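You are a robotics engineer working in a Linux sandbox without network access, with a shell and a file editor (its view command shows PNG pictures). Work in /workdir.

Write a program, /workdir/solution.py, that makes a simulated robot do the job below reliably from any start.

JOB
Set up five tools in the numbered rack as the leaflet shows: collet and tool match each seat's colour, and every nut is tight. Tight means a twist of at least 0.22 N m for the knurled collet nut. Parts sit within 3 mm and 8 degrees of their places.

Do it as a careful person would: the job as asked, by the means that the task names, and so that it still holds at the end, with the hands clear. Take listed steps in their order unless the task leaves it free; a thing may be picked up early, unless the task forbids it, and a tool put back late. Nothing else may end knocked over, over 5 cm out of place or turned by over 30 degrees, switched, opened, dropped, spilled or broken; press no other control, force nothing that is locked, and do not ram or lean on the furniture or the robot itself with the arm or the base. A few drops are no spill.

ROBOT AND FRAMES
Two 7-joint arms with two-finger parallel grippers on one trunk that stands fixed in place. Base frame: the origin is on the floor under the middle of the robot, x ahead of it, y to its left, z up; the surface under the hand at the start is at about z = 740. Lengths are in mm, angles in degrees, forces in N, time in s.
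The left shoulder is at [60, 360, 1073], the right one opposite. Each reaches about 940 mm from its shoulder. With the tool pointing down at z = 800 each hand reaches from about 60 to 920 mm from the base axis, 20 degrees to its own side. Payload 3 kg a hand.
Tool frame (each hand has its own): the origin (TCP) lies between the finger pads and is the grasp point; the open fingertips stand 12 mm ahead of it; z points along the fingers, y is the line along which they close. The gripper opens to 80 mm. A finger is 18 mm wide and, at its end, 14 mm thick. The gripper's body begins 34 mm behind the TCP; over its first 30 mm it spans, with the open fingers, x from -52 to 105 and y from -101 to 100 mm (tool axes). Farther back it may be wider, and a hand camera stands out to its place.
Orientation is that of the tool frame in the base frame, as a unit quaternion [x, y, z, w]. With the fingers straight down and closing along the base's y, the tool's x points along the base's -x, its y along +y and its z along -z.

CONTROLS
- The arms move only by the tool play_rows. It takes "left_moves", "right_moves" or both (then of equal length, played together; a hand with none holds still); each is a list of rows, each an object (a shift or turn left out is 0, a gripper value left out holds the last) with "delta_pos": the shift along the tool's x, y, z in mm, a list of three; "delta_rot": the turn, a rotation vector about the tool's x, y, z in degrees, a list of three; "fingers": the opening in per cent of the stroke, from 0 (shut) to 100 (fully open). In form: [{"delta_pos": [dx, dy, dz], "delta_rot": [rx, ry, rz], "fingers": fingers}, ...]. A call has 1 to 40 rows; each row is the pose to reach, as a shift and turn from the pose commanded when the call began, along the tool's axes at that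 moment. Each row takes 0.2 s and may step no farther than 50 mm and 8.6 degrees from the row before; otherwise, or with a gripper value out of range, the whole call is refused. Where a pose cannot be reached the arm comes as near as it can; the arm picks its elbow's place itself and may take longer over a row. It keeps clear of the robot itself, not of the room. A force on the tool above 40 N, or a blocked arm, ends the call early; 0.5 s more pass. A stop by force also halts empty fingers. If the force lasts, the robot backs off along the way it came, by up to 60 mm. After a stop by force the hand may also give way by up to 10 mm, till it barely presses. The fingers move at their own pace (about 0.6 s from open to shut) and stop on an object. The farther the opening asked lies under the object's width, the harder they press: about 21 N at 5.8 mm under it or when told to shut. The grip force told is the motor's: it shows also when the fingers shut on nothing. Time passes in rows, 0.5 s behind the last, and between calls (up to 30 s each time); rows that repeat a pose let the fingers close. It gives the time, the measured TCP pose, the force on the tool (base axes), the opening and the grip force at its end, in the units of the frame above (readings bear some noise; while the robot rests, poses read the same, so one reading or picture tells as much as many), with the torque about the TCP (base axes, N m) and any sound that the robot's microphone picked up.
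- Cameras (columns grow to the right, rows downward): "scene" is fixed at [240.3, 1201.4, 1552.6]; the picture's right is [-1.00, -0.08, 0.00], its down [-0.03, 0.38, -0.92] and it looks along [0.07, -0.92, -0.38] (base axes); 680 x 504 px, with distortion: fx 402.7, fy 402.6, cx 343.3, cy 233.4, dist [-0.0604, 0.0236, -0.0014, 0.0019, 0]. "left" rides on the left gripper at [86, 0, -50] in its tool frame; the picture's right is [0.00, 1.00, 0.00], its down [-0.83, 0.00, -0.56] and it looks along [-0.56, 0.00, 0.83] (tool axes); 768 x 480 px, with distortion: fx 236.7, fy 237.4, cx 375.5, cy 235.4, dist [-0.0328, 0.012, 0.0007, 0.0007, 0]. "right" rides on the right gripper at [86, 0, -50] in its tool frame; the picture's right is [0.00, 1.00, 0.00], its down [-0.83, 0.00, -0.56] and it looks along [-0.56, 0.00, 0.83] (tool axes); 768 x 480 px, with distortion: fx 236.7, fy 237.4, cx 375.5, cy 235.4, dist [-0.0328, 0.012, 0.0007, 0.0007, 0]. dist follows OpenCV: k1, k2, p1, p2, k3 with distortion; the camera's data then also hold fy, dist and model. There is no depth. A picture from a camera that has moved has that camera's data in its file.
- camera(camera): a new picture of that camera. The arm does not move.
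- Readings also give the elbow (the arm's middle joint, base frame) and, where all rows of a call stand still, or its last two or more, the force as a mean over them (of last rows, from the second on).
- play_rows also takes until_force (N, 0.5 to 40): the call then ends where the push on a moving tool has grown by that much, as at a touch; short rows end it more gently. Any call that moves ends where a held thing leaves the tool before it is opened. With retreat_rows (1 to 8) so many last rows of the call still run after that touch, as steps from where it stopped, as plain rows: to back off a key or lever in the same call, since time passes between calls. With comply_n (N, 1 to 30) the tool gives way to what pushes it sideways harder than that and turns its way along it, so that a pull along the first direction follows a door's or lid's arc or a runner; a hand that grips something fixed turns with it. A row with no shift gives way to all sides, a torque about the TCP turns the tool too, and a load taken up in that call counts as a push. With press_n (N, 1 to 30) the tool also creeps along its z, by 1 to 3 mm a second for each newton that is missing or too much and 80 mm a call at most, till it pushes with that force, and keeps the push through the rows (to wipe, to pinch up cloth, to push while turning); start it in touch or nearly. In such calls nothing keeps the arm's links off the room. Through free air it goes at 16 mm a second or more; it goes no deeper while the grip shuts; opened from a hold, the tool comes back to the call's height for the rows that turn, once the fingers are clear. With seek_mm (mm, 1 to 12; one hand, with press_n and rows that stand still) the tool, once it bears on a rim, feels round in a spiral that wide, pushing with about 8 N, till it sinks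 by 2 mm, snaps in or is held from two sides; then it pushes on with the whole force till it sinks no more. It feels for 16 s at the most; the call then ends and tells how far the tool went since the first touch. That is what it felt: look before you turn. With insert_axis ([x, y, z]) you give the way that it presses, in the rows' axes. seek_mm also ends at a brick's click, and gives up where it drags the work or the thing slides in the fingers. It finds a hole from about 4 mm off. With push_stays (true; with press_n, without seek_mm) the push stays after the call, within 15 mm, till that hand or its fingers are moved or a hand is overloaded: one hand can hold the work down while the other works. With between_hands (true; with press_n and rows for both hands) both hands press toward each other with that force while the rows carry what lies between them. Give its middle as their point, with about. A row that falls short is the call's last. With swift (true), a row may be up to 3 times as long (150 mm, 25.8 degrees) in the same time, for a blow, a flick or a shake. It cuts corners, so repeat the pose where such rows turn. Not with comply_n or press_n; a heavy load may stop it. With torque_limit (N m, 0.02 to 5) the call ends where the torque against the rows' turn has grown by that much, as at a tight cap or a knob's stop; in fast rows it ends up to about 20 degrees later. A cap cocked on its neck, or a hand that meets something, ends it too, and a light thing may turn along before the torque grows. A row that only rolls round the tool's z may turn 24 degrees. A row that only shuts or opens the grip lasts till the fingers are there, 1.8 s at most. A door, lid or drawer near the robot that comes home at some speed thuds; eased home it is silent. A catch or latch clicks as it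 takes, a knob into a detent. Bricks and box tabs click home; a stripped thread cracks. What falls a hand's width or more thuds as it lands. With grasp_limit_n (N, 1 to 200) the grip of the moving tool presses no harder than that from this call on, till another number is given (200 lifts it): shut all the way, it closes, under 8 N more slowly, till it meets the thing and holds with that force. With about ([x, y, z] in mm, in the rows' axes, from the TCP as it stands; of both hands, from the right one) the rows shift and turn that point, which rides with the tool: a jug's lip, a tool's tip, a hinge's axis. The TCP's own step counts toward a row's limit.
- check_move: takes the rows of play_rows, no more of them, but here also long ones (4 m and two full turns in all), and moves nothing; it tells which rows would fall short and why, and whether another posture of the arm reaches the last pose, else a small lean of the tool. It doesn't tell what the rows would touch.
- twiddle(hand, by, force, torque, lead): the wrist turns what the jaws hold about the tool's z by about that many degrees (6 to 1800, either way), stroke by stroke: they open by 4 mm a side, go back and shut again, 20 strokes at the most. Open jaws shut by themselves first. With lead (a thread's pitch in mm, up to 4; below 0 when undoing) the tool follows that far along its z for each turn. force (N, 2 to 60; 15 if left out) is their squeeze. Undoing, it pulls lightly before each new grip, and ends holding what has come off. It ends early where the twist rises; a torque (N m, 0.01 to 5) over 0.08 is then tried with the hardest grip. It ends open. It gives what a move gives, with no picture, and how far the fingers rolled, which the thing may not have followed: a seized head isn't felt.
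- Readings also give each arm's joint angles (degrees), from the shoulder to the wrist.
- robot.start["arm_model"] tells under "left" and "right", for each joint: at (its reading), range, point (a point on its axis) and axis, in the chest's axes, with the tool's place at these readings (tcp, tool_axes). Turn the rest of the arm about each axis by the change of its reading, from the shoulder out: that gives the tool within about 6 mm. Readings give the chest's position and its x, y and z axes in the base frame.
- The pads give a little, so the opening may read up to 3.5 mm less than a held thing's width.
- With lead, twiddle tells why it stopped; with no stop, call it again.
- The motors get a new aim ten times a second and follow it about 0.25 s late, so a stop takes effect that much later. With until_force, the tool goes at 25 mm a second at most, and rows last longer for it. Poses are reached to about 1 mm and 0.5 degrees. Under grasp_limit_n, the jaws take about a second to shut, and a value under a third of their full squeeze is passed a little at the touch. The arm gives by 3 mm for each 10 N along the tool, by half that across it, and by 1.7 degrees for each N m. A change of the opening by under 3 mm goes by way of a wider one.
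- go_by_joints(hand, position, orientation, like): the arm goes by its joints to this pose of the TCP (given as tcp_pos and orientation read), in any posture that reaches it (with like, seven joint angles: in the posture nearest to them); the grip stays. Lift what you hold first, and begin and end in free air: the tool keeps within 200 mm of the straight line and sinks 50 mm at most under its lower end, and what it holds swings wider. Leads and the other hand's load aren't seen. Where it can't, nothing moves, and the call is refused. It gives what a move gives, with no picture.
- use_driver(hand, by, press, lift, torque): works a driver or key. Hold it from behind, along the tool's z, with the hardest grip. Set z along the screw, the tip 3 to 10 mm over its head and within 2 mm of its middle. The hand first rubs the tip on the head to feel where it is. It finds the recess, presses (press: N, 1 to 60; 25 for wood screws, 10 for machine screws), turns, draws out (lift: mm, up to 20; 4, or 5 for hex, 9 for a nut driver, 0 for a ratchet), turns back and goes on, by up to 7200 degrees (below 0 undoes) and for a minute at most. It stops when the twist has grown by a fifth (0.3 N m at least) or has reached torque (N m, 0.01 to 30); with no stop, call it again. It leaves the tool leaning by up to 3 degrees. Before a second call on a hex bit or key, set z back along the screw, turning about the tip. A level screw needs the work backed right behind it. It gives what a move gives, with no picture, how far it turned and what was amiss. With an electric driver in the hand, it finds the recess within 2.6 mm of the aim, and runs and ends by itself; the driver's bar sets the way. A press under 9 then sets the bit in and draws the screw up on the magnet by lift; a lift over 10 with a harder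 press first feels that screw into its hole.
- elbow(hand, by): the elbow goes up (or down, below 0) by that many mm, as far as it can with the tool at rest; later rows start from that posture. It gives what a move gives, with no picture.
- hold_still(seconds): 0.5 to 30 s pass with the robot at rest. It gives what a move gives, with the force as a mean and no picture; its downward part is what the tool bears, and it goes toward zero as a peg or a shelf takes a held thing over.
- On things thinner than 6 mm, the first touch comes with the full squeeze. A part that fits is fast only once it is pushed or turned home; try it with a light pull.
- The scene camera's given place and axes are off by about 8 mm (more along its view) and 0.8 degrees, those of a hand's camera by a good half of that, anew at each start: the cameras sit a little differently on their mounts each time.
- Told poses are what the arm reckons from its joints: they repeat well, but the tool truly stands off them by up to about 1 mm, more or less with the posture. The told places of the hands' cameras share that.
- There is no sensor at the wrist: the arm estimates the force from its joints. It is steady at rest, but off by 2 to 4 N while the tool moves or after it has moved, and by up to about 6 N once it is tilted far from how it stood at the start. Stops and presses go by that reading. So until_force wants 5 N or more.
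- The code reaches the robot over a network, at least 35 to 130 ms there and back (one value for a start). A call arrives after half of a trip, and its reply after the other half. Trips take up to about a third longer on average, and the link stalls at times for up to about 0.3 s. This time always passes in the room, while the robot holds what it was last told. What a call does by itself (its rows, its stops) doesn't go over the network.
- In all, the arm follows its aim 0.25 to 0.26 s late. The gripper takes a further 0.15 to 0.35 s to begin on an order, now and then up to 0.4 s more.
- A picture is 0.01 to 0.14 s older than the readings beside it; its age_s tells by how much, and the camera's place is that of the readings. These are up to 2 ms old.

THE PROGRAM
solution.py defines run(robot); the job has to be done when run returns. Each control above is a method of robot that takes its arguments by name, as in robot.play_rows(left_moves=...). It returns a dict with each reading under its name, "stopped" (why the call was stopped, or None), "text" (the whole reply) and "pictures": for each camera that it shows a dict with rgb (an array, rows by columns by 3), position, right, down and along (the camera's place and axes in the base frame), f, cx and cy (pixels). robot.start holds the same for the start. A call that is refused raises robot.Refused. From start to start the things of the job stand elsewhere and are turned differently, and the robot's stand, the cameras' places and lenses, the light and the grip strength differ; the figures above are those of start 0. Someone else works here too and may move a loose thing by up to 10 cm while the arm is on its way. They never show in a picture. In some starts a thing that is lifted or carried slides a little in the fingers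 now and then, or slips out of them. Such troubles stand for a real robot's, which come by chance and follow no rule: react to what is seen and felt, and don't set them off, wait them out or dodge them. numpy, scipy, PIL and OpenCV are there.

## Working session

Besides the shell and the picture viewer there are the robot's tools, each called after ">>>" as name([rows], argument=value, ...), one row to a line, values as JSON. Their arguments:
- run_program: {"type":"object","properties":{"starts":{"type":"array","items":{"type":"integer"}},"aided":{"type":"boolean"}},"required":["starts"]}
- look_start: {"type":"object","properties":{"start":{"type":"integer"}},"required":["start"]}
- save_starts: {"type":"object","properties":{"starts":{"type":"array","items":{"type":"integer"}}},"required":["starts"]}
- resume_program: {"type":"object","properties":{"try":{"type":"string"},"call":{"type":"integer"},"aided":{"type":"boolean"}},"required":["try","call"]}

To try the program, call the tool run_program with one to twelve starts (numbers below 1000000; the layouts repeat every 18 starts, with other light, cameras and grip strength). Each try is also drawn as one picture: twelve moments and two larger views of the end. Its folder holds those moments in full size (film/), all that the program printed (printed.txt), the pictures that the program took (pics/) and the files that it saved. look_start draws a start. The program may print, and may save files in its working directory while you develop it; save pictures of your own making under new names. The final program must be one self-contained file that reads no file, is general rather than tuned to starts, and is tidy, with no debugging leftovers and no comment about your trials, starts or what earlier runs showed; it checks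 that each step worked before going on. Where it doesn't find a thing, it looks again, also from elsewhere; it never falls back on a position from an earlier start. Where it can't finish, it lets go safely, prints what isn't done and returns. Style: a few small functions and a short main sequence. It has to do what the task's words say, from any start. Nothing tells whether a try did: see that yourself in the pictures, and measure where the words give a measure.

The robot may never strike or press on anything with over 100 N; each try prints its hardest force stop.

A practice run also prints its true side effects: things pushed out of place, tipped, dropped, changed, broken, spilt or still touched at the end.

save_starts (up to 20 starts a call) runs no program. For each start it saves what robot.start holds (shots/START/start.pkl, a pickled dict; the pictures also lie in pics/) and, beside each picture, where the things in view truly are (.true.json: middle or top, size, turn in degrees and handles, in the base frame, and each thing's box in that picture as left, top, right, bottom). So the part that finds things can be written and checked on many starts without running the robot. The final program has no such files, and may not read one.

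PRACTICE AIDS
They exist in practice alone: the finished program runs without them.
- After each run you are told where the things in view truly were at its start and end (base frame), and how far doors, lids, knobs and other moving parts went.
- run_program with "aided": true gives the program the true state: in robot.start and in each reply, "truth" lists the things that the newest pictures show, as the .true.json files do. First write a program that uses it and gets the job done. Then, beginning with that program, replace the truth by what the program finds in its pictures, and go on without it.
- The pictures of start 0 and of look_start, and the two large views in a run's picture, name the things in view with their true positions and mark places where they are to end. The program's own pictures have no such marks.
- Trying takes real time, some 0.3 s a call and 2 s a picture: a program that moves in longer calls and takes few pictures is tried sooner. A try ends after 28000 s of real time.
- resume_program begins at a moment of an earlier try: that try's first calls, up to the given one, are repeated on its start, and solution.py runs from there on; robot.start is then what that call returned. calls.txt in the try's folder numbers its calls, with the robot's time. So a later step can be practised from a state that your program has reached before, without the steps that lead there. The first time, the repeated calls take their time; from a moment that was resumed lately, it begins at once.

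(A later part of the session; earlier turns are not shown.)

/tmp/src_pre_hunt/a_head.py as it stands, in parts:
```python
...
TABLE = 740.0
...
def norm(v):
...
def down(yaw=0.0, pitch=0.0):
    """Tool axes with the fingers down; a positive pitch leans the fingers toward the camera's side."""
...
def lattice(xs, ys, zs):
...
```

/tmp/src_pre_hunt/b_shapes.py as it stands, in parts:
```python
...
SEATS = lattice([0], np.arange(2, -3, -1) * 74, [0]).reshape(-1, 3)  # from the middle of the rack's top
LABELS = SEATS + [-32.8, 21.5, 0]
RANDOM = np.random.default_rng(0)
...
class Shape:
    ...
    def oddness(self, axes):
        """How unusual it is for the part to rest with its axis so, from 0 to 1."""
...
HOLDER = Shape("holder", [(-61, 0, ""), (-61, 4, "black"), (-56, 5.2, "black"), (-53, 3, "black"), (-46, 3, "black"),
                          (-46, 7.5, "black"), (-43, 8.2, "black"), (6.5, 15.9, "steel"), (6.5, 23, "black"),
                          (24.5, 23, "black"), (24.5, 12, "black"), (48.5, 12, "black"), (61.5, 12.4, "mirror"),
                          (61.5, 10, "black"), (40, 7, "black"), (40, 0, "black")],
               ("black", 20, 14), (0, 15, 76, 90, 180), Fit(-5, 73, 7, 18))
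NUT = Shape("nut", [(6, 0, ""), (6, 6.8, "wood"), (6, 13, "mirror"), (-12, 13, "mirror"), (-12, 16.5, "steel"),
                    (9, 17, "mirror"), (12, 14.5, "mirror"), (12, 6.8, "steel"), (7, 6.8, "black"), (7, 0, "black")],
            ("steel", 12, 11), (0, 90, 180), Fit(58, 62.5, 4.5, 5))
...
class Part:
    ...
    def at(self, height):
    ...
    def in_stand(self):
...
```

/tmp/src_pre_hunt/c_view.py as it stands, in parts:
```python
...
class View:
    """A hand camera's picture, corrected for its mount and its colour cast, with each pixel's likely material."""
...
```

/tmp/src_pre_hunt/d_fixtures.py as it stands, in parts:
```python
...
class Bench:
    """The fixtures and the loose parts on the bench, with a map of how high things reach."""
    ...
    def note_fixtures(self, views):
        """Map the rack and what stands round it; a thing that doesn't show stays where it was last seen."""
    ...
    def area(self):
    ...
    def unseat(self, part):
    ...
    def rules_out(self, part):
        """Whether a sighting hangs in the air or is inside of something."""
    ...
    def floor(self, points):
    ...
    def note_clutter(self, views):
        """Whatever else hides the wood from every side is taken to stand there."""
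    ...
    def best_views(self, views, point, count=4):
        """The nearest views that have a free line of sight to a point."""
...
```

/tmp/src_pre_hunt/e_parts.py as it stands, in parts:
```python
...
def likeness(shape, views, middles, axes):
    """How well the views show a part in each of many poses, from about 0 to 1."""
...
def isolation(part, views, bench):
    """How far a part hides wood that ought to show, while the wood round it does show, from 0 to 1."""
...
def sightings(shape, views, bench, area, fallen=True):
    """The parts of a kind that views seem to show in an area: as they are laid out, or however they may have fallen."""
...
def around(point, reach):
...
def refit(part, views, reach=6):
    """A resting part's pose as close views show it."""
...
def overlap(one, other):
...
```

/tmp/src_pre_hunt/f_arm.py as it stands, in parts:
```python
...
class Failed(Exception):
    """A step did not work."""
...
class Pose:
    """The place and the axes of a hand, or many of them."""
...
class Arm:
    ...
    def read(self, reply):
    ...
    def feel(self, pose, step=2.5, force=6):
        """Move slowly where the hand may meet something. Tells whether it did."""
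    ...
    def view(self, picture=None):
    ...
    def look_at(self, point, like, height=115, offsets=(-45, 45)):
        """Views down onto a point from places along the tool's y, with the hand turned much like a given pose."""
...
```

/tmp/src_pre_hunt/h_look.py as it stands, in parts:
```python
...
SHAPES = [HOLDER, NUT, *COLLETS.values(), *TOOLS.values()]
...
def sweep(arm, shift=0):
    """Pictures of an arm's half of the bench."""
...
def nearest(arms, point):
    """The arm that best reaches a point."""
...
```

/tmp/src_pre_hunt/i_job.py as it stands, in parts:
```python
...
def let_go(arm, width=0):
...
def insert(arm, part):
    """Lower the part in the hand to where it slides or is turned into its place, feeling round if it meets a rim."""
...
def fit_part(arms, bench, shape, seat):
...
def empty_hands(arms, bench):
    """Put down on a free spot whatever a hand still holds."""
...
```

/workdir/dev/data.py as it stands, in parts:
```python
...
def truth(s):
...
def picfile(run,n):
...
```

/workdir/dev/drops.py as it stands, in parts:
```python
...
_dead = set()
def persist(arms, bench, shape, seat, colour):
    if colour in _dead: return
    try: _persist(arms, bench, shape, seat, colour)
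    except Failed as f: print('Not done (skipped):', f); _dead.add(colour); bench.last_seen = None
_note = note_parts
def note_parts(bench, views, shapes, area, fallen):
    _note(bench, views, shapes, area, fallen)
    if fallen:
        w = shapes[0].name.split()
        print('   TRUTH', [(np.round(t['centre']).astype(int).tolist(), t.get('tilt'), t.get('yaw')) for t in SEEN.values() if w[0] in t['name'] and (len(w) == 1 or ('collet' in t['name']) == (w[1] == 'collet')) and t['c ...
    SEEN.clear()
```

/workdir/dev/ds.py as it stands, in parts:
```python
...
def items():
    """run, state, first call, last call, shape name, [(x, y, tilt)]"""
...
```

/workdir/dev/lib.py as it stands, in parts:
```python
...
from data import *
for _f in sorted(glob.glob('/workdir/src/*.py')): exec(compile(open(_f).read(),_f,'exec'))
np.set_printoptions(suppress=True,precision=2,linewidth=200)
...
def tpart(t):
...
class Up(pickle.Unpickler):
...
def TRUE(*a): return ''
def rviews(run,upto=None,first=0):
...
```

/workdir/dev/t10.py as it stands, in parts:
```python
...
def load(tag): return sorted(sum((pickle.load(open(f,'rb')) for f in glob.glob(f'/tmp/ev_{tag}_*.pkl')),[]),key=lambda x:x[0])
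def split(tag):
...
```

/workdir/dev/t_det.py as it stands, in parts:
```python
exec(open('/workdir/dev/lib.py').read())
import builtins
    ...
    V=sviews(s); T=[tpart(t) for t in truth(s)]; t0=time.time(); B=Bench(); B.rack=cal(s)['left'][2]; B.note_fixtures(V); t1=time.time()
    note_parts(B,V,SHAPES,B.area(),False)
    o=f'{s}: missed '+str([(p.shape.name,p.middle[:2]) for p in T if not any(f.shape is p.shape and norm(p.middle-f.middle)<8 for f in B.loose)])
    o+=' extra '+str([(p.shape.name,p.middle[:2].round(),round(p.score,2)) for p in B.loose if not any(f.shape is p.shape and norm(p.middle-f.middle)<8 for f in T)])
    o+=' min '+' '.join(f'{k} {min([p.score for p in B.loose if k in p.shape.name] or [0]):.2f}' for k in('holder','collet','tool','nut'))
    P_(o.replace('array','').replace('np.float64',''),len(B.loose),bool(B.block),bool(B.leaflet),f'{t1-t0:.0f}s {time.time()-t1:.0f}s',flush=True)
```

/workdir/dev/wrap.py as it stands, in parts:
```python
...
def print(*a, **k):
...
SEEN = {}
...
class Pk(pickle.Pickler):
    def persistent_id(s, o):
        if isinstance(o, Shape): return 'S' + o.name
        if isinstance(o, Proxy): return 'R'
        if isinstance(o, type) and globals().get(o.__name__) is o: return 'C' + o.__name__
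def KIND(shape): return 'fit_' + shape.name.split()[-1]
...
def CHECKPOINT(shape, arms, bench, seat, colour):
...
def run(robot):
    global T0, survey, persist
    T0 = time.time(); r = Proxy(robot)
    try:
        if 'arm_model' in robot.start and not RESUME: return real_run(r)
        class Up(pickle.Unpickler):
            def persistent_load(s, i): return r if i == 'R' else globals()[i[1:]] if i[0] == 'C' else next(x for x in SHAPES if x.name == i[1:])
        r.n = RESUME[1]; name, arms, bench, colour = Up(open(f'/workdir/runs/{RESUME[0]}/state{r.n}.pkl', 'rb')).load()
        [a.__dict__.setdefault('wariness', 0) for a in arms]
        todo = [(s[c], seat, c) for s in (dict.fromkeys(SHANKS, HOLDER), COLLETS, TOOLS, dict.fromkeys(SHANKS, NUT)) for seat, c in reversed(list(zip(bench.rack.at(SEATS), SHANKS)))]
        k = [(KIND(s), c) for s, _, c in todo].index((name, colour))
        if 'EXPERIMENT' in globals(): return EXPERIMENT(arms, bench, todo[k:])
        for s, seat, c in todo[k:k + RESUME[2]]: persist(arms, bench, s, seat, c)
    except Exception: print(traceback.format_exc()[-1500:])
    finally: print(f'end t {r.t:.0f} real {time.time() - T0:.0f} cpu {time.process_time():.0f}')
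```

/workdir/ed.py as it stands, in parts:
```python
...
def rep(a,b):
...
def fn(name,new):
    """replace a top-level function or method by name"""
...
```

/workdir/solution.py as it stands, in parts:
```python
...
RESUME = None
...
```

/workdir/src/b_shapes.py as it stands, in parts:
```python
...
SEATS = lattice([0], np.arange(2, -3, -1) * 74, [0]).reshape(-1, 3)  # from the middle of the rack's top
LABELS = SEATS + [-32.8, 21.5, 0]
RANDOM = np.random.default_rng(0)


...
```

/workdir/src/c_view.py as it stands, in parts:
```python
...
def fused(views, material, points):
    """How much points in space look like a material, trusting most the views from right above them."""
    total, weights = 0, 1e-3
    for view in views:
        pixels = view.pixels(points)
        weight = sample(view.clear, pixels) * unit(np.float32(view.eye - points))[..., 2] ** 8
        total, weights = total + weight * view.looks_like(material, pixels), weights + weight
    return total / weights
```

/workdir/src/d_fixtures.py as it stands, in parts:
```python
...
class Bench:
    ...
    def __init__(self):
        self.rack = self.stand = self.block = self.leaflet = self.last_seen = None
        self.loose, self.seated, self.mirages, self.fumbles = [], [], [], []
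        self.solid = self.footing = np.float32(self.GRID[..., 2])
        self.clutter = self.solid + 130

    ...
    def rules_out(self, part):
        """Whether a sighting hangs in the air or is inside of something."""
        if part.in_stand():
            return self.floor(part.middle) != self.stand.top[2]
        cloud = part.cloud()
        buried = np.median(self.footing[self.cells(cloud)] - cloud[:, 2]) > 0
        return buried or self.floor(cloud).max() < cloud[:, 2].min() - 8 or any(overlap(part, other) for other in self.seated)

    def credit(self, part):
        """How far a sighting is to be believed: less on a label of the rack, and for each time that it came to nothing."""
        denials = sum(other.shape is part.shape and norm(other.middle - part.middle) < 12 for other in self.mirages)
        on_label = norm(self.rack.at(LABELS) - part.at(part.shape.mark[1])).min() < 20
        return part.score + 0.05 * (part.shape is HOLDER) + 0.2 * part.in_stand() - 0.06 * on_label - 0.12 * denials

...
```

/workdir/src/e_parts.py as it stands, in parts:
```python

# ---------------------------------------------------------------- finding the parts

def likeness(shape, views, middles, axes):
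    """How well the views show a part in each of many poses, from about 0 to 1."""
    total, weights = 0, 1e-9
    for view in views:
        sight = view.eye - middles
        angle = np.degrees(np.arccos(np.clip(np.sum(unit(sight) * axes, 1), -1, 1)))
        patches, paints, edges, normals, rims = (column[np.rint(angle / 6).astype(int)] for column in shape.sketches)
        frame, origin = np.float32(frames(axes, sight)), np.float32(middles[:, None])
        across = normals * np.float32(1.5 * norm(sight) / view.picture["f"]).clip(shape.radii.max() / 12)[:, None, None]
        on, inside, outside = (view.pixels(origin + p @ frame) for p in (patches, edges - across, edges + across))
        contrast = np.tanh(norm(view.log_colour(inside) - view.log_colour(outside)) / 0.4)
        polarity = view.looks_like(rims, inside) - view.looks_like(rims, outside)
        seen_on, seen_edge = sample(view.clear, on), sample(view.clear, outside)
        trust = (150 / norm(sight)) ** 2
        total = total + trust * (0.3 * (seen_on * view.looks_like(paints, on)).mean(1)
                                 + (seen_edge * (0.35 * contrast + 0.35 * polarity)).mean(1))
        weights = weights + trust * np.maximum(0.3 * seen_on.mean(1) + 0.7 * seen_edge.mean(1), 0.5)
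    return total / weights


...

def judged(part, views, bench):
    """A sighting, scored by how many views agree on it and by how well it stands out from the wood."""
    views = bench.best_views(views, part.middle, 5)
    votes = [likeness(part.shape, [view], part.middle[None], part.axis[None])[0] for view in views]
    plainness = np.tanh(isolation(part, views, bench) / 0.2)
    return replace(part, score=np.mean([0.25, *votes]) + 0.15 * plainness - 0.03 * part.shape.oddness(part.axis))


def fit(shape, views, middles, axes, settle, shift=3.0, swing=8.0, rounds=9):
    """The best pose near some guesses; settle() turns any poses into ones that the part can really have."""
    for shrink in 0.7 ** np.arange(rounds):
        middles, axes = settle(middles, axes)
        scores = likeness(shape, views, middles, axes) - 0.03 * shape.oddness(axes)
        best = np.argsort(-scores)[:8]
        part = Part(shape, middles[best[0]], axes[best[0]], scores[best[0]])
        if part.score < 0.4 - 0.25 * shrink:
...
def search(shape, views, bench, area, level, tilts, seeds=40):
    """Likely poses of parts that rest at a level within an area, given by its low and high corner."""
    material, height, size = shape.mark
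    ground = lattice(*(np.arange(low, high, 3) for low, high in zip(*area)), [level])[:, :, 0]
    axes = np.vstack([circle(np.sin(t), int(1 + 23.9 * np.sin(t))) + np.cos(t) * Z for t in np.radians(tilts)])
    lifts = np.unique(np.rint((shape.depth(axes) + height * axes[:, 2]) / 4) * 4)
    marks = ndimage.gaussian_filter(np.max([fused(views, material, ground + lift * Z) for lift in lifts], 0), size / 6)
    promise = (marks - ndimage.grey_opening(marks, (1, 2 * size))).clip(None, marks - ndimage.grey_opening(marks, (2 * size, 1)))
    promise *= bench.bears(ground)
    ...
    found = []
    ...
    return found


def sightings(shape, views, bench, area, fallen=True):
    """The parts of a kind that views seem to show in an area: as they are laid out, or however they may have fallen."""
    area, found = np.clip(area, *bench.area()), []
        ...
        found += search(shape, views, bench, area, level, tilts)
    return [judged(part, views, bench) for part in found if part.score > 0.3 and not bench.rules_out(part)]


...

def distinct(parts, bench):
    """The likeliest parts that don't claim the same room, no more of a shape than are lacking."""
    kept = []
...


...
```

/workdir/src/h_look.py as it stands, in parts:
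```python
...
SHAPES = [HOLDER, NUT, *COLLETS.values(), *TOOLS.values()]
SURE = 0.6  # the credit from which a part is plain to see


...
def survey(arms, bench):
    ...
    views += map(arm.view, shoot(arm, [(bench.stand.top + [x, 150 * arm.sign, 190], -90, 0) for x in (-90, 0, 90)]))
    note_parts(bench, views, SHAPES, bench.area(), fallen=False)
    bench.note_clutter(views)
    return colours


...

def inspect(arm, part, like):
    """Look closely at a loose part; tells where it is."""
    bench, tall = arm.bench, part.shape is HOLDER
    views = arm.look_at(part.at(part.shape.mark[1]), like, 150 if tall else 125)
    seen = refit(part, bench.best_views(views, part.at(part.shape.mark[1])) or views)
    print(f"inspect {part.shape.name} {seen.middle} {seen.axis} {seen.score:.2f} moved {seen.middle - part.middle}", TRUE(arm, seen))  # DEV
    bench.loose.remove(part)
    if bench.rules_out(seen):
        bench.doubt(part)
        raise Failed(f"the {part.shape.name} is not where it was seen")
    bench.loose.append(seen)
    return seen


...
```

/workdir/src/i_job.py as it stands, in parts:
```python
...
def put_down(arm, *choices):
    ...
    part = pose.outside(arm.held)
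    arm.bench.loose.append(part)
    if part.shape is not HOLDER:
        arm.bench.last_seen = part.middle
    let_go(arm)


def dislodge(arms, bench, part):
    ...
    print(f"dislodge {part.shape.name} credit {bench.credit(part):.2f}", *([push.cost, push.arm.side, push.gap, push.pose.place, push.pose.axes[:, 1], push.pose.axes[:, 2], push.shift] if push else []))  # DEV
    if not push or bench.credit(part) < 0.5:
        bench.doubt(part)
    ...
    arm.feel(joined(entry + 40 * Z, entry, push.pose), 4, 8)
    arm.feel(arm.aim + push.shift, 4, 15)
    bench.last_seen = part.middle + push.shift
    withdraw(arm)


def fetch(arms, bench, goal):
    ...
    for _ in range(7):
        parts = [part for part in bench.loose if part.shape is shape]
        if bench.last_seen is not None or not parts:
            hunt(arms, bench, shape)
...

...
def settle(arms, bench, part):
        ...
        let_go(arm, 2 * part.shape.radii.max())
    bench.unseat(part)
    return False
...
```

```bash
cd /workdir && cat > /tmp/e3.py <<'E'
from ed import *
rep("""LABELS = SEATS + [-32.8, 21.5, 0]
""","""LABELS = SEATS + [-32.8, 21.5, 0]
HOLES = lattice(np.arange(-2, 3) * 48, [-25], [0]).reshape(-1, 3)  # from the middle of the top of the tools' stand
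""")
rep("            return self.floor(part.middle) != self.stand.top[2]\n","            return norm((self.stand.at(HOLES) - part.middle)[:, :2]).min() > 7\n")
fn('credit','''
    def credit(self, part):
        """A sighting's score, less for each time that it came to nothing."""
        return part.score - 0.1 * sum(other.shape is part.shape and norm(other.middle - part.middle) < 12 for other in self.mirages)
''')
fn('doubt','''
    def note(self, part):
        self.loose.append(part)
        self.clutter[norm(self.GRID[..., :2] - part.middle[:2]) < part.shape.half + 22] = TABLE

    def lose(self, part):
        """Forget where a part is, all but that it is to be looked for round there."""
        (self.loose if part in self.loose else self.seated).remove(part)
        self.last_seen = part.middle

    def doubt(self, part):
        self.mirages.append(part)
        self.lose(part)
''')
fn('unseat','')
import re,glob
for p in glob.glob('src/*.py'):
    s=open(p).read(); open(p,'w').write(s.replace('.unseat(','.lose('))
fn('lacks','''
    def spare(self, shape):
        return [part for part in self.loose if part.shape is shape]

    def lacks(self, shape):
        return (len(SEATS) if shape in (HOLDER, NUT) else 1) - sum(part.shape is shape for part in self.seated)

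    def misses(self, shape):
        return self.lacks(shape) > len(self.spare(shape))

    def has_room(self, part):
        return self.misses(part.shape) and not any(overlap(part, other) for other in self.loose)
''')
rep("""        self.loose, self.seated, self.mirages, self.fumbles = [], [], [], []
""","""        self.loose, self.seated, self.mirages, self.fumbles = [], [], [], []
        self.first_views, self.laid_out, self.sweeps = [], [], 0
""")
fn('judged','''
def judged(part, views, bench):
    """A sighting's score: how many views agree on it, and how well it stands out from the wood."""
    views = bench.best_views(views, part.middle, 5)
    votes = [likeness(part.shape, [view], part.middle[None], part.axis[None])[0] for view in views]
    return np.mean([0.25, *votes]) + 0.15 * np.tanh(isolation(part, views, bench) / 0.2)


def rated(part, views, bench):
    """A sighting with its score: less at an odd tilt, on a label, and where the same showed while no part was there."""
    on_label = norm(bench.rack.at(LABELS) - part.at(part.shape.mark[1])).min() < 20
    usual = 0.05 * (part.shape is HOLDER) + 0.17 * part.in_stand() - 0.03 * part.shape.oddness(part.axis) - 0.06 * on_label
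    before = 0 if any(overlap(part, other) for other in bench.laid_out) else judged(part, bench.first_views, bench)
    return replace(part, score=judged(part, views, bench) + usual - np.clip(before - 0.28, 0, 0.15))
''')
rep("""    return [judged(part, views, bench) for part in found if part.score > 0.3 and not bench.rules_out(part)]
""","""    found = [rated(part, views, bench) for part in found if part.score > 0.3 and not bench.rules_out(part)]
    return sorted((part for part in found if part.score > FAINT and bench.has_room(part)), key=bench.credit, reverse=True)
""")
rep('''    """The parts of a kind that views seem to show in an area: as they are laid out, or however they may have fallen."""''',
    '''    """What views seem to show of missing parts in an area, the likeliest first: as they are laid out, or also fallen."""''')
rep("""finding the parts

""","""finding the parts

FAINT, LIKELY, SURE = 0.41, 0.53, 0.63  # scores of sightings


""")
fn('distinct','')
rep("SURE = 0.6  # the credit from which a part is plain to see\n","")
rep("""    note_parts(bench, views, SHAPES, bench.area(), fallen=False)
    bench.note_clutter(views)
""","""    note_parts(bench, views)
""")
fn('note_parts','''
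def note_parts(bench, views):
    """Note how the parts are laid out."""
    found = [part for shape in SHAPES for part in sightings(shape, views, bench, bench.area(), fallen=False)]
    for part in sorted(found, key=bench.credit, reverse=True):
        if part.score > LIKELY - 0.05 and bench.has_room(part):
            bench.note(part)
    print("parts", *(f"\\n   {p.shape.name} {p.middle} {p.axis} {p.score:.2f}" for p in bench.loose))  # DEV
    bench.first_views, bench.laid_out = views, list(bench.loose)
    bench.note_clutter(views)
''')
fn('hunt','''
def look_round(arms, point, height, offsets):
    """Views down onto a point from two rows of places that cross above it, as far as an arm gets there."""
    arm, views = nearest(arms, point), []
    for yaw in (0, -80):
        with contextlib.suppress(Failed):
            views += arm.look_at(point, Pose(point, down(yaw * arm.sign)), height, offsets)
    return views


def follow_up(arms, bench, hints, count):
    """Note the plain ones among some sightings and look closely at a number of others. Tells those that stay in doubt."""
    checked, doubtful = [], []
    for hint in filter(bench.has_room, hints):
        print(f"hint {hint.shape.name} {hint.middle} {hint.axis} {hint.score:.2f} {bench.credit(hint):.2f}", TRUE(arms[0], hint)) if len(checked) < count and all(norm(hint.middle - place) > 25 for place in checked) else 0  # DEV
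        if bench.credit(hint) > SURE:
            bench.note(hint)
        elif len(checked) < count and all(norm(hint.middle - place) > 25 for place in checked):
            checked.append(hint.middle)
            bench.loose.append(hint)
            views = look_round(arms, hint.middle, 115 + hint.shape.half, (-60, 60))
            bench.loose.remove(hint)
            seen = sightings(hint.shape, views, bench, around(hint.middle, 30 + hint.shape.half))[:1]
            print("examined", *(f"{p.middle} {p.axis} {p.score:.2f} {TRUE(arms[0], p)}" for p in seen))  # DEV
            if seen and seen[0].score > LIKELY:
                bench.note(seen[0])
            else:
                bench.mirages.append(hint)
                doubtful += seen
    return doubtful


def hunt(arms, bench, shape):
    """Look for a missing part: first round where it was last seen, then all over the bench."""
    spot, bench.last_seen, views, doubtful = bench.last_seen, None, [], []
    if spot is not None:
        views += look_round(arms, np.r_[spot[:2].clip([400, -560], [780, 560]), TABLE], 250, (-110, 0, 110))
        doubtful += follow_up(arms, bench, sightings(shape, views, bench, around(spot, 190)), 3)
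    if bench.misses(shape):
        bench.sweeps += 1
        shift = RANDOM.uniform([-50, -60, -60], [20, 60, 0])
        views += [arm.view(picture) for arm in arms for picture in sweep(arm, shift)]
        bench.note_fixtures(views)
        doubtful += follow_up(arms, bench, sightings(shape, views, bench, bench.area()), 7)
        bench.note_clutter(views)
    if doubtful and not bench.spare(shape):
        bench.note(max(doubtful, key=bench.credit))
        print("last resort", bench.loose[-1].middle, bench.loose[-1].score)  # DEV
''')
fn('inspect','''
def inspect(arm, part, like):
    """Look closely at a loose part; tells where it is."""
    bench, mark = arm.bench, part.at(part.shape.mark[1])
    views = arm.look_at(mark, like, 150 if part.shape is HOLDER else 125)
    seen = refit(part, bench.best_views(views, mark))
    print(f"inspect {part.shape.name} {seen.middle} {seen.axis} {seen.score:.2f} moved {seen.middle - part.middle}", TRUE(arm, seen))  # DEV
    if seen.score < (FAINT if norm(seen.middle - part.middle) < 5 else LIKELY) or bench.rules_out(seen):
        bench.doubt(part)
        raise Failed(f"the {part.shape.name} is not where it was seen")
    bench.loose[bench.loose.index(part)] = seen
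    return seen
''')
rep("""        parts = [part for part in bench.loose if part.shape is shape]
        if bench.last_seen""","""        parts = bench.spare(shape)
        if bench.last_seen""")
rep("""    arm.bench.loose.append(part)
    if part.shape is not HOLDER:
        arm.bench.last_seen = part.middle
    let_go(arm)
""","""    arm.bench.note(part)
    let_go(arm)
    if part.shape is not HOLDER:
        arm.bench.lose(part)
""")
rep("if not push or bench.credit(part) < 0.5:","if not push or part.score < LIKELY - 0.05:")
rep("""    arm.feel(arm.aim + push.shift, 4, 15)
    bench.last_seen = part.middle + push.shift
""","""    arm.feel(arm.aim + push.shift, 4, 15)
    bench.lose(part)
    bench.last_seen = part.middle + push.shift
""")
fn('persist','''
def persist(arms, bench, shape, seat, colour):
    """Try to fit a part till it has worked, or till there is no more hope."""
    bench.sweeps = 0
    for tries in itertools.count(1):
        try:
            CHECKPOINT(shape, arms, bench, seat, colour)  # DEV
            return fit_part(arms, bench, shape, seat)
        except Failed as failure:
            print(f"{colour} seat: {failure}")
            empty_hands(arms, bench)
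            if tries == 20 or bench.sweeps > 8:
                raise
''')
E
PYTHONPATH=. python /tmp/e3.py
python - <<'E'
s=open('/workdir/dev/wrap.py').read()
s=s.replace("        if isinstance(o, Proxy): return 'R'\n","        if isinstance(o, Proxy) or isinstance(o, View): return 'R'\n")
s=s.replace("""        [a.__dict__.setdefault('wariness', 0) for a in arms]
""","""        import sys; sys.path.insert(0, '/workdir/dev'); import data
        base = RESUME[0] if not glob.glob(f'/workdir/runs/{RESUME[0]}/base.txt') else open(f'/workdir/runs/{RESUME[0]}/base.txt').read(); open('base.txt', 'w').write(base)
        n0 = min(int(f.split('state')[-1][:-4]) for f in glob.glob(f'/workdir/runs/{base}/state*.pkl'))
        bench.laid_out, bench.sweeps = Up(open(f'/workdir/runs/{base}/state{n0}.pkl', 'rb')).load()[2].loose, 0
        cams = [n for l in open(f'/workdir/runs/{base}/calls.txt') if l.strip().endswith('camera') and (n := int(l.split()[0])) <= n0]
        bench.first_views = [View(data.load(f), a.mount, a.gain) for n in cams for f in [data.picfile(base, n)] for a in [arms['right' in f]]]
""")
open('/workdir/dev/wrap.py','w').write(s)
s=open('/workdir/dev/drops.py').read()
s=s[:s.index('_note = note_parts')]+'''_hunt = hunt
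def hunt(arms, bench, shape):
    SEEN.clear(); _hunt(arms, bench, shape); w = shape.name.split()
    print('   TRUTH', [(np.round(t['centre']).astype(int).tolist(), t.get('tilt'), t.get('yaw')) for t in SEEN.values() if w[0] in t['name'] and (len(w) == 1 or ('collet' in t['name']) == (w[1] == 'collet')) and t['centre'][2] not in (807, 870)])
'''
open('/workdir/dev/drops.py','w').write(s)
s=open('/workdir/dev/t_det.py').read().replace("note_parts(B,V,SHAPES,B.area(),False)","note_parts(B,V)")
open('/workdir/dev/t_det.py','w').write(s)
E
cat > dev/t_det2.py <<'E'
# survey detection on the surveys of real runs
exec(open('/workdir/dev/lib.py').read())
import builtins
P_=builtins.print; print=lambda *a,**k:0
for d in sys.argv[1:]:
    run=d.split('/')[-1]; s=int(run.split('start')[1]); V,arms,B0=rviews(run); T=[tpart(t) for t in truth(s)]; t0=time.time(); B=Bench(); B.rack=B0.rack; B.note_fixtures(V); t1=time.time()
    note_parts(B,V)
    o=f'{run}: missed '+str([(p.shape.name,p.middle[:2]) for p in T if not any(f.shape is p.shape and norm(p.middle-f.middle)<8 for f in B.loose)])
    o+=' changed '+str([(p.shape.name,p.middle[:2].round(),round(p.score,2)) for p in B.loose if not any(f.shape is p.shape and norm(p.middle-f.middle)<8 for f in B0.loose)])
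    o+=' min '+' '.join(f'{k} {min([p.score for p in B.loose if k in p.shape.name] or [0]):.2f}' for k in('holder','collet','tool','nut'))
    P_(o.replace('array','').replace('np.float64',''),len(B.loose),bool(B.block),bool(B.leaflet),f'{t1-t0:.0f}s {time.time()-t1:.0f}s',flush=True)
E
cd dev; time (python t_det2.py ../runs/02[58]_* ../runs/026_start{55,60,64,70} > /tmp/a1.txt & python t_det2.py ../runs/027_* ../runs/030_*; wait; cat /tmp/a1.txt)
```

```text
027_start56: missed [] changed [] min holder 0.77 collet 0.77 tool 0.74 nut 0.77 20 True True 5s 22s
027_start57: missed [] changed [] min holder 0.79 collet 0.84 tool 0.73 nut 0.79 20 True True 5s 12s
027_start58: missed [] changed [] min holder 0.80 collet 0.86 tool 0.74 nut 0.76 20 True True 5s 12s
027_start59: missed [] changed [] min holder 0.82 collet 0.81 tool 0.71 nut 0.74 20 True True 5s 12s
027_start61: missed [] changed [] min holder 0.72 collet 0.74 tool 0.76 nut 0.75 20 True True 5s 13s
027_start62: missed [] changed [] min holder 0.78 collet 0.76 tool 0.77 nut 0.70 20 True True 5s 12s
027_start63: missed [] changed [] min holder 0.81 collet 0.79 tool 0.78 nut 0.79 20 True True 5s 12s
027_start65: missed [] changed [] min holder 0.71 collet 0.76 tool 0.75 nut 0.75 20 True True 5s 12s
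030_start72: missed [] changed [] min holder 0.86 collet 0.85 tool 0.76 nut 0.76 20 True True 5s 11s
030_start73: missed [] changed [] min holder 0.80 collet 0.83 tool 0.72 nut 0.78 20 True True 5s 11s
030_start74: missed [] changed [] min holder 0.75 collet 0.77 tool 0.73 nut 0.71 20 True True 5s 11s
030_start75: missed [] changed [] min holder 0.76 collet 0.82 tool 0.70 nut 0.76 20 True True 5s 12s
030_start76: missed [] changed [] min holder 0.79 collet 0.88 tool 0.79 nut 0.73 20 True True 5s 11s
030_start77: missed [] changed [] min holder 0.82 collet 0.80 tool 0.71 nut 0.74 20 True True 4s 11s
025_start36: missed [] changed [] min holder 0.84 collet 0.84 tool 0.76 nut 0.75 20 True True 5s 22s
025_start42: missed [] changed [] min holder 0.76 collet 0.72 tool 0.76 nut 0.78 20 True True 5s 12s
025_start46: missed [] changed [] min holder 0.69 collet 0.76 tool 0.78 nut 0.71 20 True True 4s 11s
025_start48: missed [] changed [] min holder 0.81 collet 0.82 tool 0.75 nut 0.74 20 True True 5s 13s
025_start49: missed [] changed [] min holder 0.83 collet 0.84 tool 0.73 nut 0.77 20 True True 5s 13s
025_start52: missed [] changed [] min holder 0.83 collet 0.77 tool 0.76 nut 0.79 20 True True 4s 12s
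028_start26: missed [] changed [] min holder 0.76 collet 0.72 tool 0.75 nut 0.74 20 True True 4s 11s
028_start46: missed [] changed [] min holder 0.71 collet 0.75 tool 0.78 nut 0.71 20 True True 5s 11s
028_start54: missed [] changed [] min holder 0.83 collet 0.84 tool 0.73 nut 0.74 20 True True 5s 11s
028_start57: missed [] changed [] min holder 0.78 collet 0.83 tool 0.75 nut 0.80 20 True True 5s 11s
028_start59: missed [] changed [] min holder 0.82 collet 0.80 tool 0.71 nut 0.76 20 True True 5s 13s
028_start67: missed [] changed [] min holder 0.83 collet 0.87 tool 0.77 nut 0.78 20 True True 5s 11s
026_start55: missed [] changed [] min holder 0.78 collet 0.81 tool 0.74 nut 0.78 20 True True 4s 10s
026_start60: missed [] changed [] min holder 0.77 collet 0.66 tool 0.70 nut 0.70 20 True True 4s 12s
026_start64: missed [] changed [] min holder 0.71 collet 0.72 tool 0.75 nut 0.72 20 True True 4s 9s
026_start70: missed [] changed [] min holder 0.78 collet 0.77 tool 0.75 nut 0.77 20 True True 4s 10s
real	4m56.411s
user	9m17.075s
sys	0m1.734s
```

```bash
cd /workdir && cat > /tmp/e4.py <<'E'
from ed import *
rep("    total, weights = 0, 1e-9\n","    total, weights = np.zeros(len(middles)), 1e-9\n")
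rep("    total, weights = 0, 1e-3\n","    total, weights = np.zeros(points.shape[:-1], np.float32), 1e-3\n")
rep("np.arange(low, high, 3)","np.arange(low, high + 1, 3)")
rep("if part.score > LIKELY - 0.05 and bench.has_room(part)","if part.score > LIKELY and bench.has_room(part)")
E
PYTHONPATH=. python /tmp/e4.py; cat runs/029_start57/log.txt | cut -c1-200 | head -40; grep -h "hold [a-z]* tool" runs/02[678]_*/log.txt | sed -E 's/.*hold //' | awk '{print}' | grep err | sed -E 's/gap [0-9.]+//' | head -100 | column -c 200
```

```text
cat: runs/029_start57/log.txt: No such file or directory
bash: column: command not found
```

```bash
cd /workdir && ls runs/029_start57 runs/029_start57/pics | head -30; cat runs/029_start57/printed.txt | head; tail -5 runs/029_start57/calls.txt; grep -H "hold [a-z]* tool" runs/02[678]_*/log.txt | sed -E 's/.log.txt.*\[([0-9]+)\] hold/ \1/; s/runs.//; s/_start/ /' | grep err | sed -E 's/gap [0-9.]+//; s/ tool 0//' | paste - - | head -60
```

```text
runs/029_start57:
calls.txt
film
film.png
pics
printed.txt
solution.py

runs/029_start57/pics:
435_right.json
435_right.png
436_left.json
436_left.png
{'right_tcp_pos': [581.7, -199.8, 956.5], 'right_orientation': [0.985, -0.173, -0.001, -0.002], 'right_wrist_force': [-0.1, -1.5, 7.5], 'right_torque': [-0.13, -0.08, -0.34], 'right_finger_gap': 9.0, 'right_grip_force': 26.0, 'right_joint angles': [49.1, 9.7, -32.5, 126.3, 7.5, 45.7, -148.4], 'right_elbow': [173.1, -297.0, 1373.0]}
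[{'name': 'white collet', 'centre': [580.0, -198.0, 862.0], 'size': [19.0, 19.0, 32.0], 'yaw': -85.0, 'tilt': 0, 'foot_top_z': [846.0, 878.0]}, {'name': 'white banded end mill', 'centre': [579.0, -200.0, 915.0], 'size': [10.0, 10.0, 75.0], 'yaw': -96.0, 'tilt': 4, 'foot_top_z': [878.0, 953.0]}]
[{'name': 'white collet', 'centre': [580.0, -198.0, 862.0], 'size': [19.0, 19.0, 32.0], 'yaw': -85.0, 'tilt': 0, 'foot_top_z': [846.0, 878.0]}, {'name': 'white banded end mill', 'centre': [579.0, -200.0, 915.0], 'size': [10.0, 10.0, 75.0], 'yaw': -96.0, 'tilt': 4, 'foot_top_z': [878.0, 953.0]}]
385 709.8 s play_rows
386 711.4 s play_rows
387 715.0 s play_rows
388 715.1 s camera
389 715.2 s camera
026 55 393 white  | err [-0.4  0.3  0.3] tilt 0	026 55 413 blue  | err [-0.7  1.  -0.3] tilt 0
026 55 433 green  | err [-0.9  0.6  0.1] tilt 0	026 55 453 yellow  | err [-0.5  0.6  0.4] tilt 0
026 55 473 red  | err [-0.5  1.2 -0.5] tilt 0	026 60 405 white  | err [-1.5 -0.7 -0.1] tilt 0
026 60 426 blue  | err [-0.2 -0.  -0.2] tilt 1	026 60 446 green  | err [-0.2 -0.3 -0.1] tilt 1
026 60 466 yellow  | err [-0.5  0.5 -0. ] tilt 0	026 60 486 red  | err [-0.5 -0.3  0.4] tilt 0
026 64 352 white  | err [-0.6 -1.  -0.3] tilt 0	026 64 373 blue  | err [-0.1 -0.1  0.3] tilt 0
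026 64 393 green  | err [-0.3 -0.7  0.1] tilt 0	026 64 413 yellow  | err [-0.5  0.2  0.3] tilt 0
026 64 433 red  | err [ 0.1 -0.6 -0.1] tilt 1	026 70 372 white  | err [ 0.1 -0.1  0.2] tilt 0
026 70 393 blue  | err [-0.   0.4 -0.6] tilt 0	026 70 413 green  | err [ 0.5 -0.5 -0.5] tilt 1
026 70 433 yellow  | err [ 0.1 -0.3  0. ] tilt 0	026 70 454 red  | err [ 0.3 -0.4 -0.2] tilt 0
027 57 1220 white  | err [-0.  -0.1  0.6] tilt 0	027 57 1240 blue  | err [-0.7  0.2  0. ] tilt 1
027 58 661 white  | err [ 0.9 -1.   2.5] tilt 4	027 58 672 white  | err [ 1.3 -0.7  2.4] tilt 4
027 58 719 blue  | err [-0.5  0.1  0.1] tilt 0	027 58 802 green  | err [-0.7  0.4  2.1] tilt 3
027 58 868 yellow  | err [ 0.7 -0.3  1.9] tilt 0	027 58 890 red  | err [-0.3  0.4 -0.4] tilt 0
027 59 507 white  | err [-0.4 -0.1  0. ] tilt 0	027 59 527 blue  | err [0.5 0.5 0.4] tilt 0
027 59 547 green  | err [ 0.6 -0.2 -0.5] tilt 0	027 59 886 red  | err [ 0.4  0.4 11.5] tilt 0
027 61 727 white  | err [0.1 0.7 0.3] tilt 1	027 61 747 blue  | err [ 0.5 -0.3  0. ] tilt 0
027 61 788 green  | err [ 0.5 -0.8  2.1] tilt 2	027 61 808 yellow  | err [-0.1 -1.1 -0.4] tilt 0
027 62 1745 white  | err [-0.7 -0.4  0.1] tilt 0	027 62 2341 green  | err [-0.5 -0.   1.1] tilt 0
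027 62 2434 yellow  | err [-0.1 -0.6  0.5] tilt 4	027 63 612 white  | err [-0.8  0.   0.1] tilt 0
027 63 632 blue  | err [-0.8 -0.2  0.6] tilt 0	027 63 652 green  | err [-0.5 -0.4 -0.3] tilt 0
027 63 729 yellow  | err [-0.7  0.2  0.7] tilt 1	027 65 498 white  | err [-1.1 -0.9  0.5] tilt 0
027 65 736 blue  | err [-0.7  0.2  0.1] tilt 1	027 65 756 green  | err [-0.6  0.6 -0.1] tilt 0
027 65 776 yellow  | err [-0.7  0.2 -0.5] tilt 0	
```

```bash
cd /workdir && cat > ins.py <<'E'
#!/usr/bin/env python
# insertion attempts that needed more than one try
import sys,re,collections
C=collections.Counter()
for d in sys.argv[1:]:
    t=open(d+'/log.txt').read()
    for seg in t.split('take ')[1:]:
        ins=re.findall(r'insert ([a-z ]+) nudge \[(.*?)\] off \[(.*?)\]',seg)
        if not ins: continue
        k=ins[0][0].split()[-1]; h=[round(float(i[2].split()[2])) for i in ins]; C[k,min(len(ins),4)]+=1
        f=re.findall(r'seat: (.*)',seg)
        if len(ins)>1 or h[0]>3 or f: print(d[5:],ins[0][0],*re.findall(r'lean (-?\d+) skew',seg)[:1],h,f[:1])
print(sorted(C.items()))
E
chmod +x ins.py; ./ins.py runs/02[5678]_* | grep -v " holder " | cut -c1-220
```

```text
026_start55 yellow collet [0] ['the red collet is not where it was seen']
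026_start60 red collet [0] ['right hand out of reach, approached as far as the arm can']
026_start60 red tool [0] ['right hand out of reach, approached as far as the arm can']
026_start60 nut [4] []
027_start57 nut 0 [5] ['the nut does not come home tight']
027_start58 green collet -65 [12, 13, 0] []
027_start58 white tool 70 [31, 31, 31, 32, 31, 31, 31, 31, 32, 31, 31, 31, -1] []
027_start58 green tool 70 [31, 0] []
027_start58 nut 0 [0] ['the nut does not come home tight']
027_start58 nut 10 [24, 24, 24, 24, 24, 24, 24, 24, 23, 23, 23, 24, 23, 23, 23, 23, 23, 23, 23, 23, 23, 22, 22, 22, 22, 22, 22, 22, 22, 22, 22, 22, 22, 22, 22, 36, 22, 22, 21, 36, 22, 22, 21, 36, 26] ['the nut does not g
027_start58 nut 0 [24, 24, 24, 24, 24, 24, 24, 23, 24, 23, 24, 23, 23, 23, 23, 23, 23, 23, 23, 23, 23, 23, 23, 23, 22, 22, 22, 22, 22, 22, 22, 22, 22, 22, 22, 22, 22, 21, 22, 21, 36, 22, 21, 35, 23] ['the nut does not go
027_start58 nut 10 [24, 24, 24, 24, 24, 23, 24, 23, 23, 23, 23, 23, 23, 22, 22, 22, 22, 22, 22, 22, 22, 22, 22, 22, 22, 22, 22, 22, 21, 21, 21, 21, 21, 21, 21, 21, 21, 21, 35, 21, 21, 35, 35, 21, 37] ['the nut does not g
027_start58 nut 0 [24, 24, 24, 24, 24, 24, 23, 23, 23, 23, 23, 23, 23, 23, 23, 23, 23, 37, 23, 22, 22, 22, 22, 22, 22, 22, 22, 22, 22, 21, 21, 21, 22, 21, 22, 22, 21, 21, 21, 21, 36, 21, 36, 21, 36] ['the nut does not go
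027_start58 nut -10 [48, 48, 48, 48, 48, 47, 48, 48, 48, 47, 47, 47, 47, 47, 47, 47, 47, 47, 47, 47, 47, 47, 47, 47, 47, 47, 47, 47, 46, 47, 46, 46, 46, 46, 46, 46, 46, 46, 46, 46, 46, 46, 46, 46, 46] ['the nut does not 
027_start58 nut 0 [48, 48, 48, 48, 48, 48, 48, 47, 47, 48, 48, 47, 47, 47, 47, 47, 46, 46, 46, 46, 46, 46, 46, 46, 46, 46, 46, 46, 46, 46, 46, 46, 46, 46, 46, 46, 46, 46, 46, 45, 46, 46, 45, 45, 46] ['the nut does not go
027_start58 nut 0 [48, 48, 48, 48, 48, 47, 48, 47, 47, 47, 47, 47, 47, 47, 47, 47, 47, 47, 47, 47, 47, 47, 47, 47, 47, 47, 46, 47, 46, 47, 46, 47, 46, 46, 46, 46, 46, 46, 46, 46, 46, 46, 46, 46, 46] ['the nut does not go
027_start58 nut 0 [48, 48, 48, 48, 48, 48, 48, 48, 48, 48, 47, 47, 47, 47, 47, 47, 47, 47, 47, 47, 47, 47, 47, 47, 47, 47, 47, 47, 47, 47, 47, 46, 46, 46, 47, 46, 46, 46, 46, 46, 46, 46, 46, 46, 46] ['the nut does not go
027_start58 nut 0 [48, 48, 48, 48, 48, 48, 48, 48, 48, 48, 48, 48, 48, 48, 48, 48, 48, 47, 48, 47, 48, 47, 47, 47, 48, 47, 47, 47, 47, 47, 47, 47, 47, 47, 47, 47, 47, 47, 47, 47, 47, 47, 47, 47, 47] ['the nut does not go
027_start58 nut 0 [1] ['no hand can get at the nut']
027_start59 red tool 0 [0] ['the red tool is not in its place']
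027_start59 nut 0 [24, 24, 24, 24, 24, 24, 24, 23, 24, 24, 37, 38, 24, 40, 26, 26, 40, 40, 25, 26, 25, 25, 40, 26, 25, 40, 39, 25, 39, 25, 40, 25, 40, 40, 40, 25, 25, 40, 40, 40, 40, 40, 40, 40, 40] ['the nut does not go
027_start59 nut 0 [24, 24, 38, 24, 24, 24, 24, 24, 24, 24, 24, 37, 24, 38, 24, 24, 38, 38, 24, 24, 23, 24, 23, 23, 24, 23, 37, 24, 37, 24, 38, 23, 38, 38, 37, 23, 38, 37, 38, 38, 38, 38, 38, 38, 38] ['the nut does not go
027_start59 nut 0 [24, 24, 24, 24, 24, 24, 24, 24, 24, 24, 38, 37, 24, 38, 37, 24, 38, 37, 24, 24, 24, 24, 23, 24, 24, 24, 24, 23, 23, 23, 38, 24, 37, 38, 37, 38, 24, 38, 38, 38, 38, 38, 38, 38, 38] ['the nut does not go
027_start59 nut 0 [24, 24, 24, 24, 24, 24, 24, 24, 24, 24, 24, 38, 24, 38, 24, 38, 38, 38, 24, 24, 37, 24, 24, 24, 24, 24, 38, 24, 37, 24, 37, 25, 38, 38, 37, 23, 23, 38, 38, 23, 37, 37, 37, 38, 37] ['the nut does not go
027_start59 nut 0 [24, 24, 24, 24, 24, 24, 24, 24, 24, 24, 24, 37, 24, 37, 27, 25, 37, 37, 24, 24, 23, 23, 23, 23, 23, 23, 37, 23, 37, 23, 38, 23, 38, 37, 37, 23, 37, 37, 38, 23, 37, 37, 37, 37, 38] ['the nut does not go
027_start59 nut 0 [24, 24, 24, 24, 24, 24, 24, 24, 24, 24, 24, 24, 38, 38, 24, 38, 38, 37, 26, 23, 23, 23, 23, 23, 23, 42, 28, 28, 42, 28, 42, 28, 42, 42, 42, 28, 28, 28, 42, 28, 41, 42, 42, 28, 42] ['the nut does not go
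027_start59 nut 0 [24, 24, 24, 24, 24, 24, 24, 24, 24, 24, 24, 24, 24, 38, 24, 37, 38, 37, 25, 24, 23, 23, 23, 23, 23, 23, 37, 37, 37, 23, 38, 23, 37, 38, 38, 23, 23, 36, 38, 37, 37, 38, 38, 23, 38] ['the nut does not go
027_start59 nut 0 [24, 24, 24, 24, 24, 24, 24, 24, 24, 24, 24, 38, 24, 38, 24, 37, 25, 38, 24, 24, 24, 24, 27, 27, 27, 27, 27, 27, 41, 42, 41, 27, 27, 27, 42, 27, 42, 42, 42, 41, 42, 42, 42, 42, 42] ['the nut does not go
027_start59 nut 0 [24, 24, 24, 24, 24, 24, 24, 38, 24, 24, 24, 24, 24, 38, 24, 24, 38, 38, 24, 24, 24, 24, 24, 24, 24, 24, 38, 38, 37, 24, 38, 24, 23, 38, 38, 24, 23, 38, 38, 38, 38, 38, 38, 38, 38] ['the nut does not go
027_start59 nut 0 [24, 24, 37, 24, 24, 24, 24, 24, 24, 24, 24, 24, 24, 24, 38, 38, 38, 38, 23, 23, 23, 23, 23, 23, 23, 23, 37, 23, 38, 37, 37, 24, 37, 37, 37, 23, 37, 39, 39, 25, 39, 39, 39, 39, 39] ['the nut does not go
027_start59 nut 10 [61, 60, 61, 60, 60, 60, 60, 61, 59, 60, 60, 60, 59, 59, 59, 59, 58, 58, 58, 58, 58, 59, 58, 59, 59, 58, 58, 59, 58, 59, 58, 59, 59, 58, 58, 59, 59, 58, 58, 60, 59, 58, 58, 60, 58] ['the nut does not g
027_start59 nut 0 [61, 61, 61, 61, 62, 61, 61, 60, 62, 61, 62, 61, 61, 62, 62, 60, 62, 62, 62, 62, 61, 61, 60, 61, 60, 62, 60, 62, 60, 61, 61, 62, 60, 62, 60, 61, 59, 60, 59, 59, 58, 58, 58, 56, 59] ['the nut does not go
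027_start59 nut 0 [61, 59, 59, 59, 59, 58, 59, 58, 58, 58, 58, 58, 58, 58, 58, 58, 60, 60, 60, 60, 60, 59, 60, 60, 60, 60, 60, 60, 60, 59, 60, 60, 59, 60, 60, 59, 59, 61, 61, 59, 59, 61, 61, 59, 61] ['the nut does not go
027_start59 nut 0 [62, 62, 60, 60, 60, 60, 60, 58, 59, 58, 58, 58, 58, 58, 58, 58, 58, 58, 58, 58, 57, 58, 58, 58, 57, 57, 57, 57, 57, 57, 58, 57, 57, 58, 57, 58, 57, 58, 58, 58, 57, 57, 58, 57, 58] ['the nut does not go
027_start59 nut 0 [62, 61, 60, 59, 60, 60, 60, 59, 60, 59, 58, 59, 59, 58, 59, 59, 58, 58, 58, 58, 58, 58, 57, 57, 57, 57, 57, 57, 57, 57, 58, 57, 57, 57, 57, 57, 57, 57, 58, 56, 56, 57, 57, 56, 58] ['the nut does not go
027_start59 nut 0 [61, 62, 61, 61, 61, 60, 61, 59, 59, 58, 58, 58, 56, 58, 56, 56, 59, 59, 58, 58, 57, 57, 58, 57, 56, 58, 57, 57, 57, 56, 67, 57, 56, 57, 57, 56, 56, 67, 67, 56, 55, 66, 66, 55, 67] ['the nut does not go
027_start59 nut 0 [61, 61, 60, 60, 60, 59, 59, 58, 58, 57, 58, 58, 57, 58, 57, 57, 60, 59, 57, 57, 57, 57, 58, 57, 57, 58, 58, 57, 57, 56, 58, 56, 56, 57, 58, 56, 56, 58, 59, 56, 56, 58, 59, 55, 59] ['the nut does not go
027_start59 nut 0 [61, 61, 61, 61, 61, 62, 61, 61, 61, 61, 61, 61, 61, 61, 61, 62, 61, 63, 62, 61, 62, 61, 61, 61, 62, 61, 62, 61, 62, 64, 64, 64, 65, 64, 66, 63, 64, 63, 66, 62, 64, 63, 65, 63, 64] ['the nut does not go
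027_start59 nut 0 [61, 61, 59, 59, 58, 58, 58, 58, 57, 57, 58, 58, 57, 58, 57, 56, 58, 58, 57, 58, 57, 57, 58, 57, 56, 57, 56, 56, 56, 56, 56, 55, 55, 55, 55, 55, 55, 55, 69, 55, 55, 54, 69, 54, 69] ['the nut does not go
027_start59 nut 0 [61, 60, 59, 59, 58, 58, 58, 58, 58, 58, 58, 58, 57, 59, 57, 57, 59, 59, 58, 58, 57, 57, 57, 57, 56, 67, 67, 56, 56, 55, 54, 53, 52, 69, 67, 52, 51, 69, 69, 51, 51, 69, 70, 67, 69] ['the nut does not go
027_start59 nut 0 [60, 58, 58, 57, 58, 58, 57, 58, 57, 57, 58, 58, 56, 58, 56, 56, 58, 58, 57, 57, 57, 57, 58, 56, 57, 58, 58, 57, 57, 56, 58, 57, 57, 57, 58, 56, 56, 58, 58, 56, 56, 58, 58, 56, 59] ['the nut does not go
027_start61 nut 0 [24, 24, 24, 24, 24, 24, 24, 24, 38, 36, 28, 28, 35, 60, 26, 36, 38, 38, 24, 24, 24, 24, 24, 23, 23, 23, 23, 22, 22, 22, 36, 21, 21, 35, 36, 36, 35, 36, 35, 36, 36, 36, 36, 36, 36] ['the nut does not go
027_start61 nut 0 [24, 24, 24, 24, 24, 24, 24, 24, 38, 24, 24, 24, 37, 24, 37, 37, 37, 24, 24, 24, 23, 23, 23, 38, 23, 23, 23, 37, 23, 36, 24, 37, 37, 37, 23, 36, 36, 37, 23, 37, 36, 36, 36, 36, 36] ['the nut does not go
027_start61 nut 0 [24, 24, 24, 24, 24, 24, 23, 23, 23, 23, 23, 23, 23, 24, 36, 22, 37, 36, 22, 22, 22, 22, 22, 22, 22, 21, 21, 36, 22, 22, 36, 36, 22, 36, 35, 36, 22, 36, 36, 36, 36, 36, 36, 36, 36] ['the nut does not go
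027_start61 nut 0 [24, 24, 24, 24, 24, 23, 24, 24, 38, 23, 23, 23, 23, 36, 26, 24, 36, 35, 24, 23, 22, 22, 22, 22, 22, 36, 21, 36, 22, 22, 36, 36, 22, 36, 36, 22, 22, 36, 36, 36, 22, 36, 36, 36, 36] ['the nut does not go
027_start61 nut 0 [24, 24, 38, 24, 23, 23, 23, 38, 23, 23, 38, 23, 23, 38, 23, 23, 38, 37, 23, 23, 23, 23, 23, 23, 22, 36, 36, 36, 22, 22, 36, 36, 21, 36, 36, 21, 22, 36, 36, 36, 22, 36, 36, 22, 36] ['the nut does not go
027_start61 nut 0 [24, 24, 38, 24, 24, 24, 24, 38, 24, 24, 38, 38, 23, 38, 38, 23, 37, 37, 23, 22, 23, 22, 37, 22, 22, 37, 37, 37, 22, 22, 36, 36, 22, 36, 36, 22, 22, 37, 36, 22, 22, 36, 36, 21, 36] ['the nut does not go
027_start61 nut 0 [24, 23, 24, 24, 23, 23, 23, 23, 23, 23, 23, 26, 22, 36, 22, 22, 36, 36, 22, 22, 22, 22, 35, 22, 22, 22, 21, 36, 21, 22, 36, 36, 21, 36, 36, 35, 22, 36, 36, 36, 36, 36, 36, 36, 36] ['the nut does not go
027_start61 nut 0 [24, 24, 24, 24, 24, 24, 24, 38, 24, 23, 37, 36, 25, 35, 26, 25, 35, 35, 24, 23, 22, 22, 22, 22, 22, 35, 22, 36, 22, 22, 36, 36, 36, 36, 36, 36, 22, 36, 36, 36, 36, 36, 36, 36, 36] ['the nut does not go
027_start61 nut 0 [24, 24, 24, 24, 23, 23, 23, 23, 23, 23, 23, 37, 23, 37, 23, 23, 36, 36, 25, 24, 22, 22, 22, 22, 22, 35, 21, 36, 35, 22, 36, 36, 36, 36, 36, 22, 22, 36, 36, 35, 36, 36, 36, 36, 36] ['the nut does not go
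027_start62 yellow tool 0 [29, 29, 1] []
027_start62 nut 10 [0] ['stopped in row 4 (left hand): the force on the tool passed its limit at 54 N (the readings are from after the stop); the commanded pose is now the measured one']
027_start63 green collet -65 [13, 14, 12, 13, 13, 14, 13, 13, 13, 14, 12, 13, 14, 11, 14, 14, 11, 12, 13, 13, 14, 13, 13, 13, 14, 11, 13, 13, 14, 13, 11, 13, 14, 12, 14, 14, 13, 11, 12, 13, 14, 12, 13, 14, 3] []
027_start65 yellow tool 0 [29, 29, 0] []
028_start54 white tool -70 [34, 33, 2] []
028_start54 nut 0 [0] ['the nut is not where it was seen']
028_start54 nut 10 [0] ['the nut is not where it was seen']
028_start57 white tool 0 [44, 43, 39, 40, 39, 39, 29, 0] ['the white tool is not in its place']
028_start57 blue tool 0 [43, 43, 11] []
028_start67 green collet -10 [4] []
[(('collet', 1), 80), (('collet', 3), 1), (('collet', 4), 1), (('holder', 1), 92), (('holder', 2), 1), (('nut', 1), 65), (('nut', 4), 39), (('tool', 1), 68), (('tool', 2), 1), (('tool', 3), 4), (('tool', 4), 2)]
```

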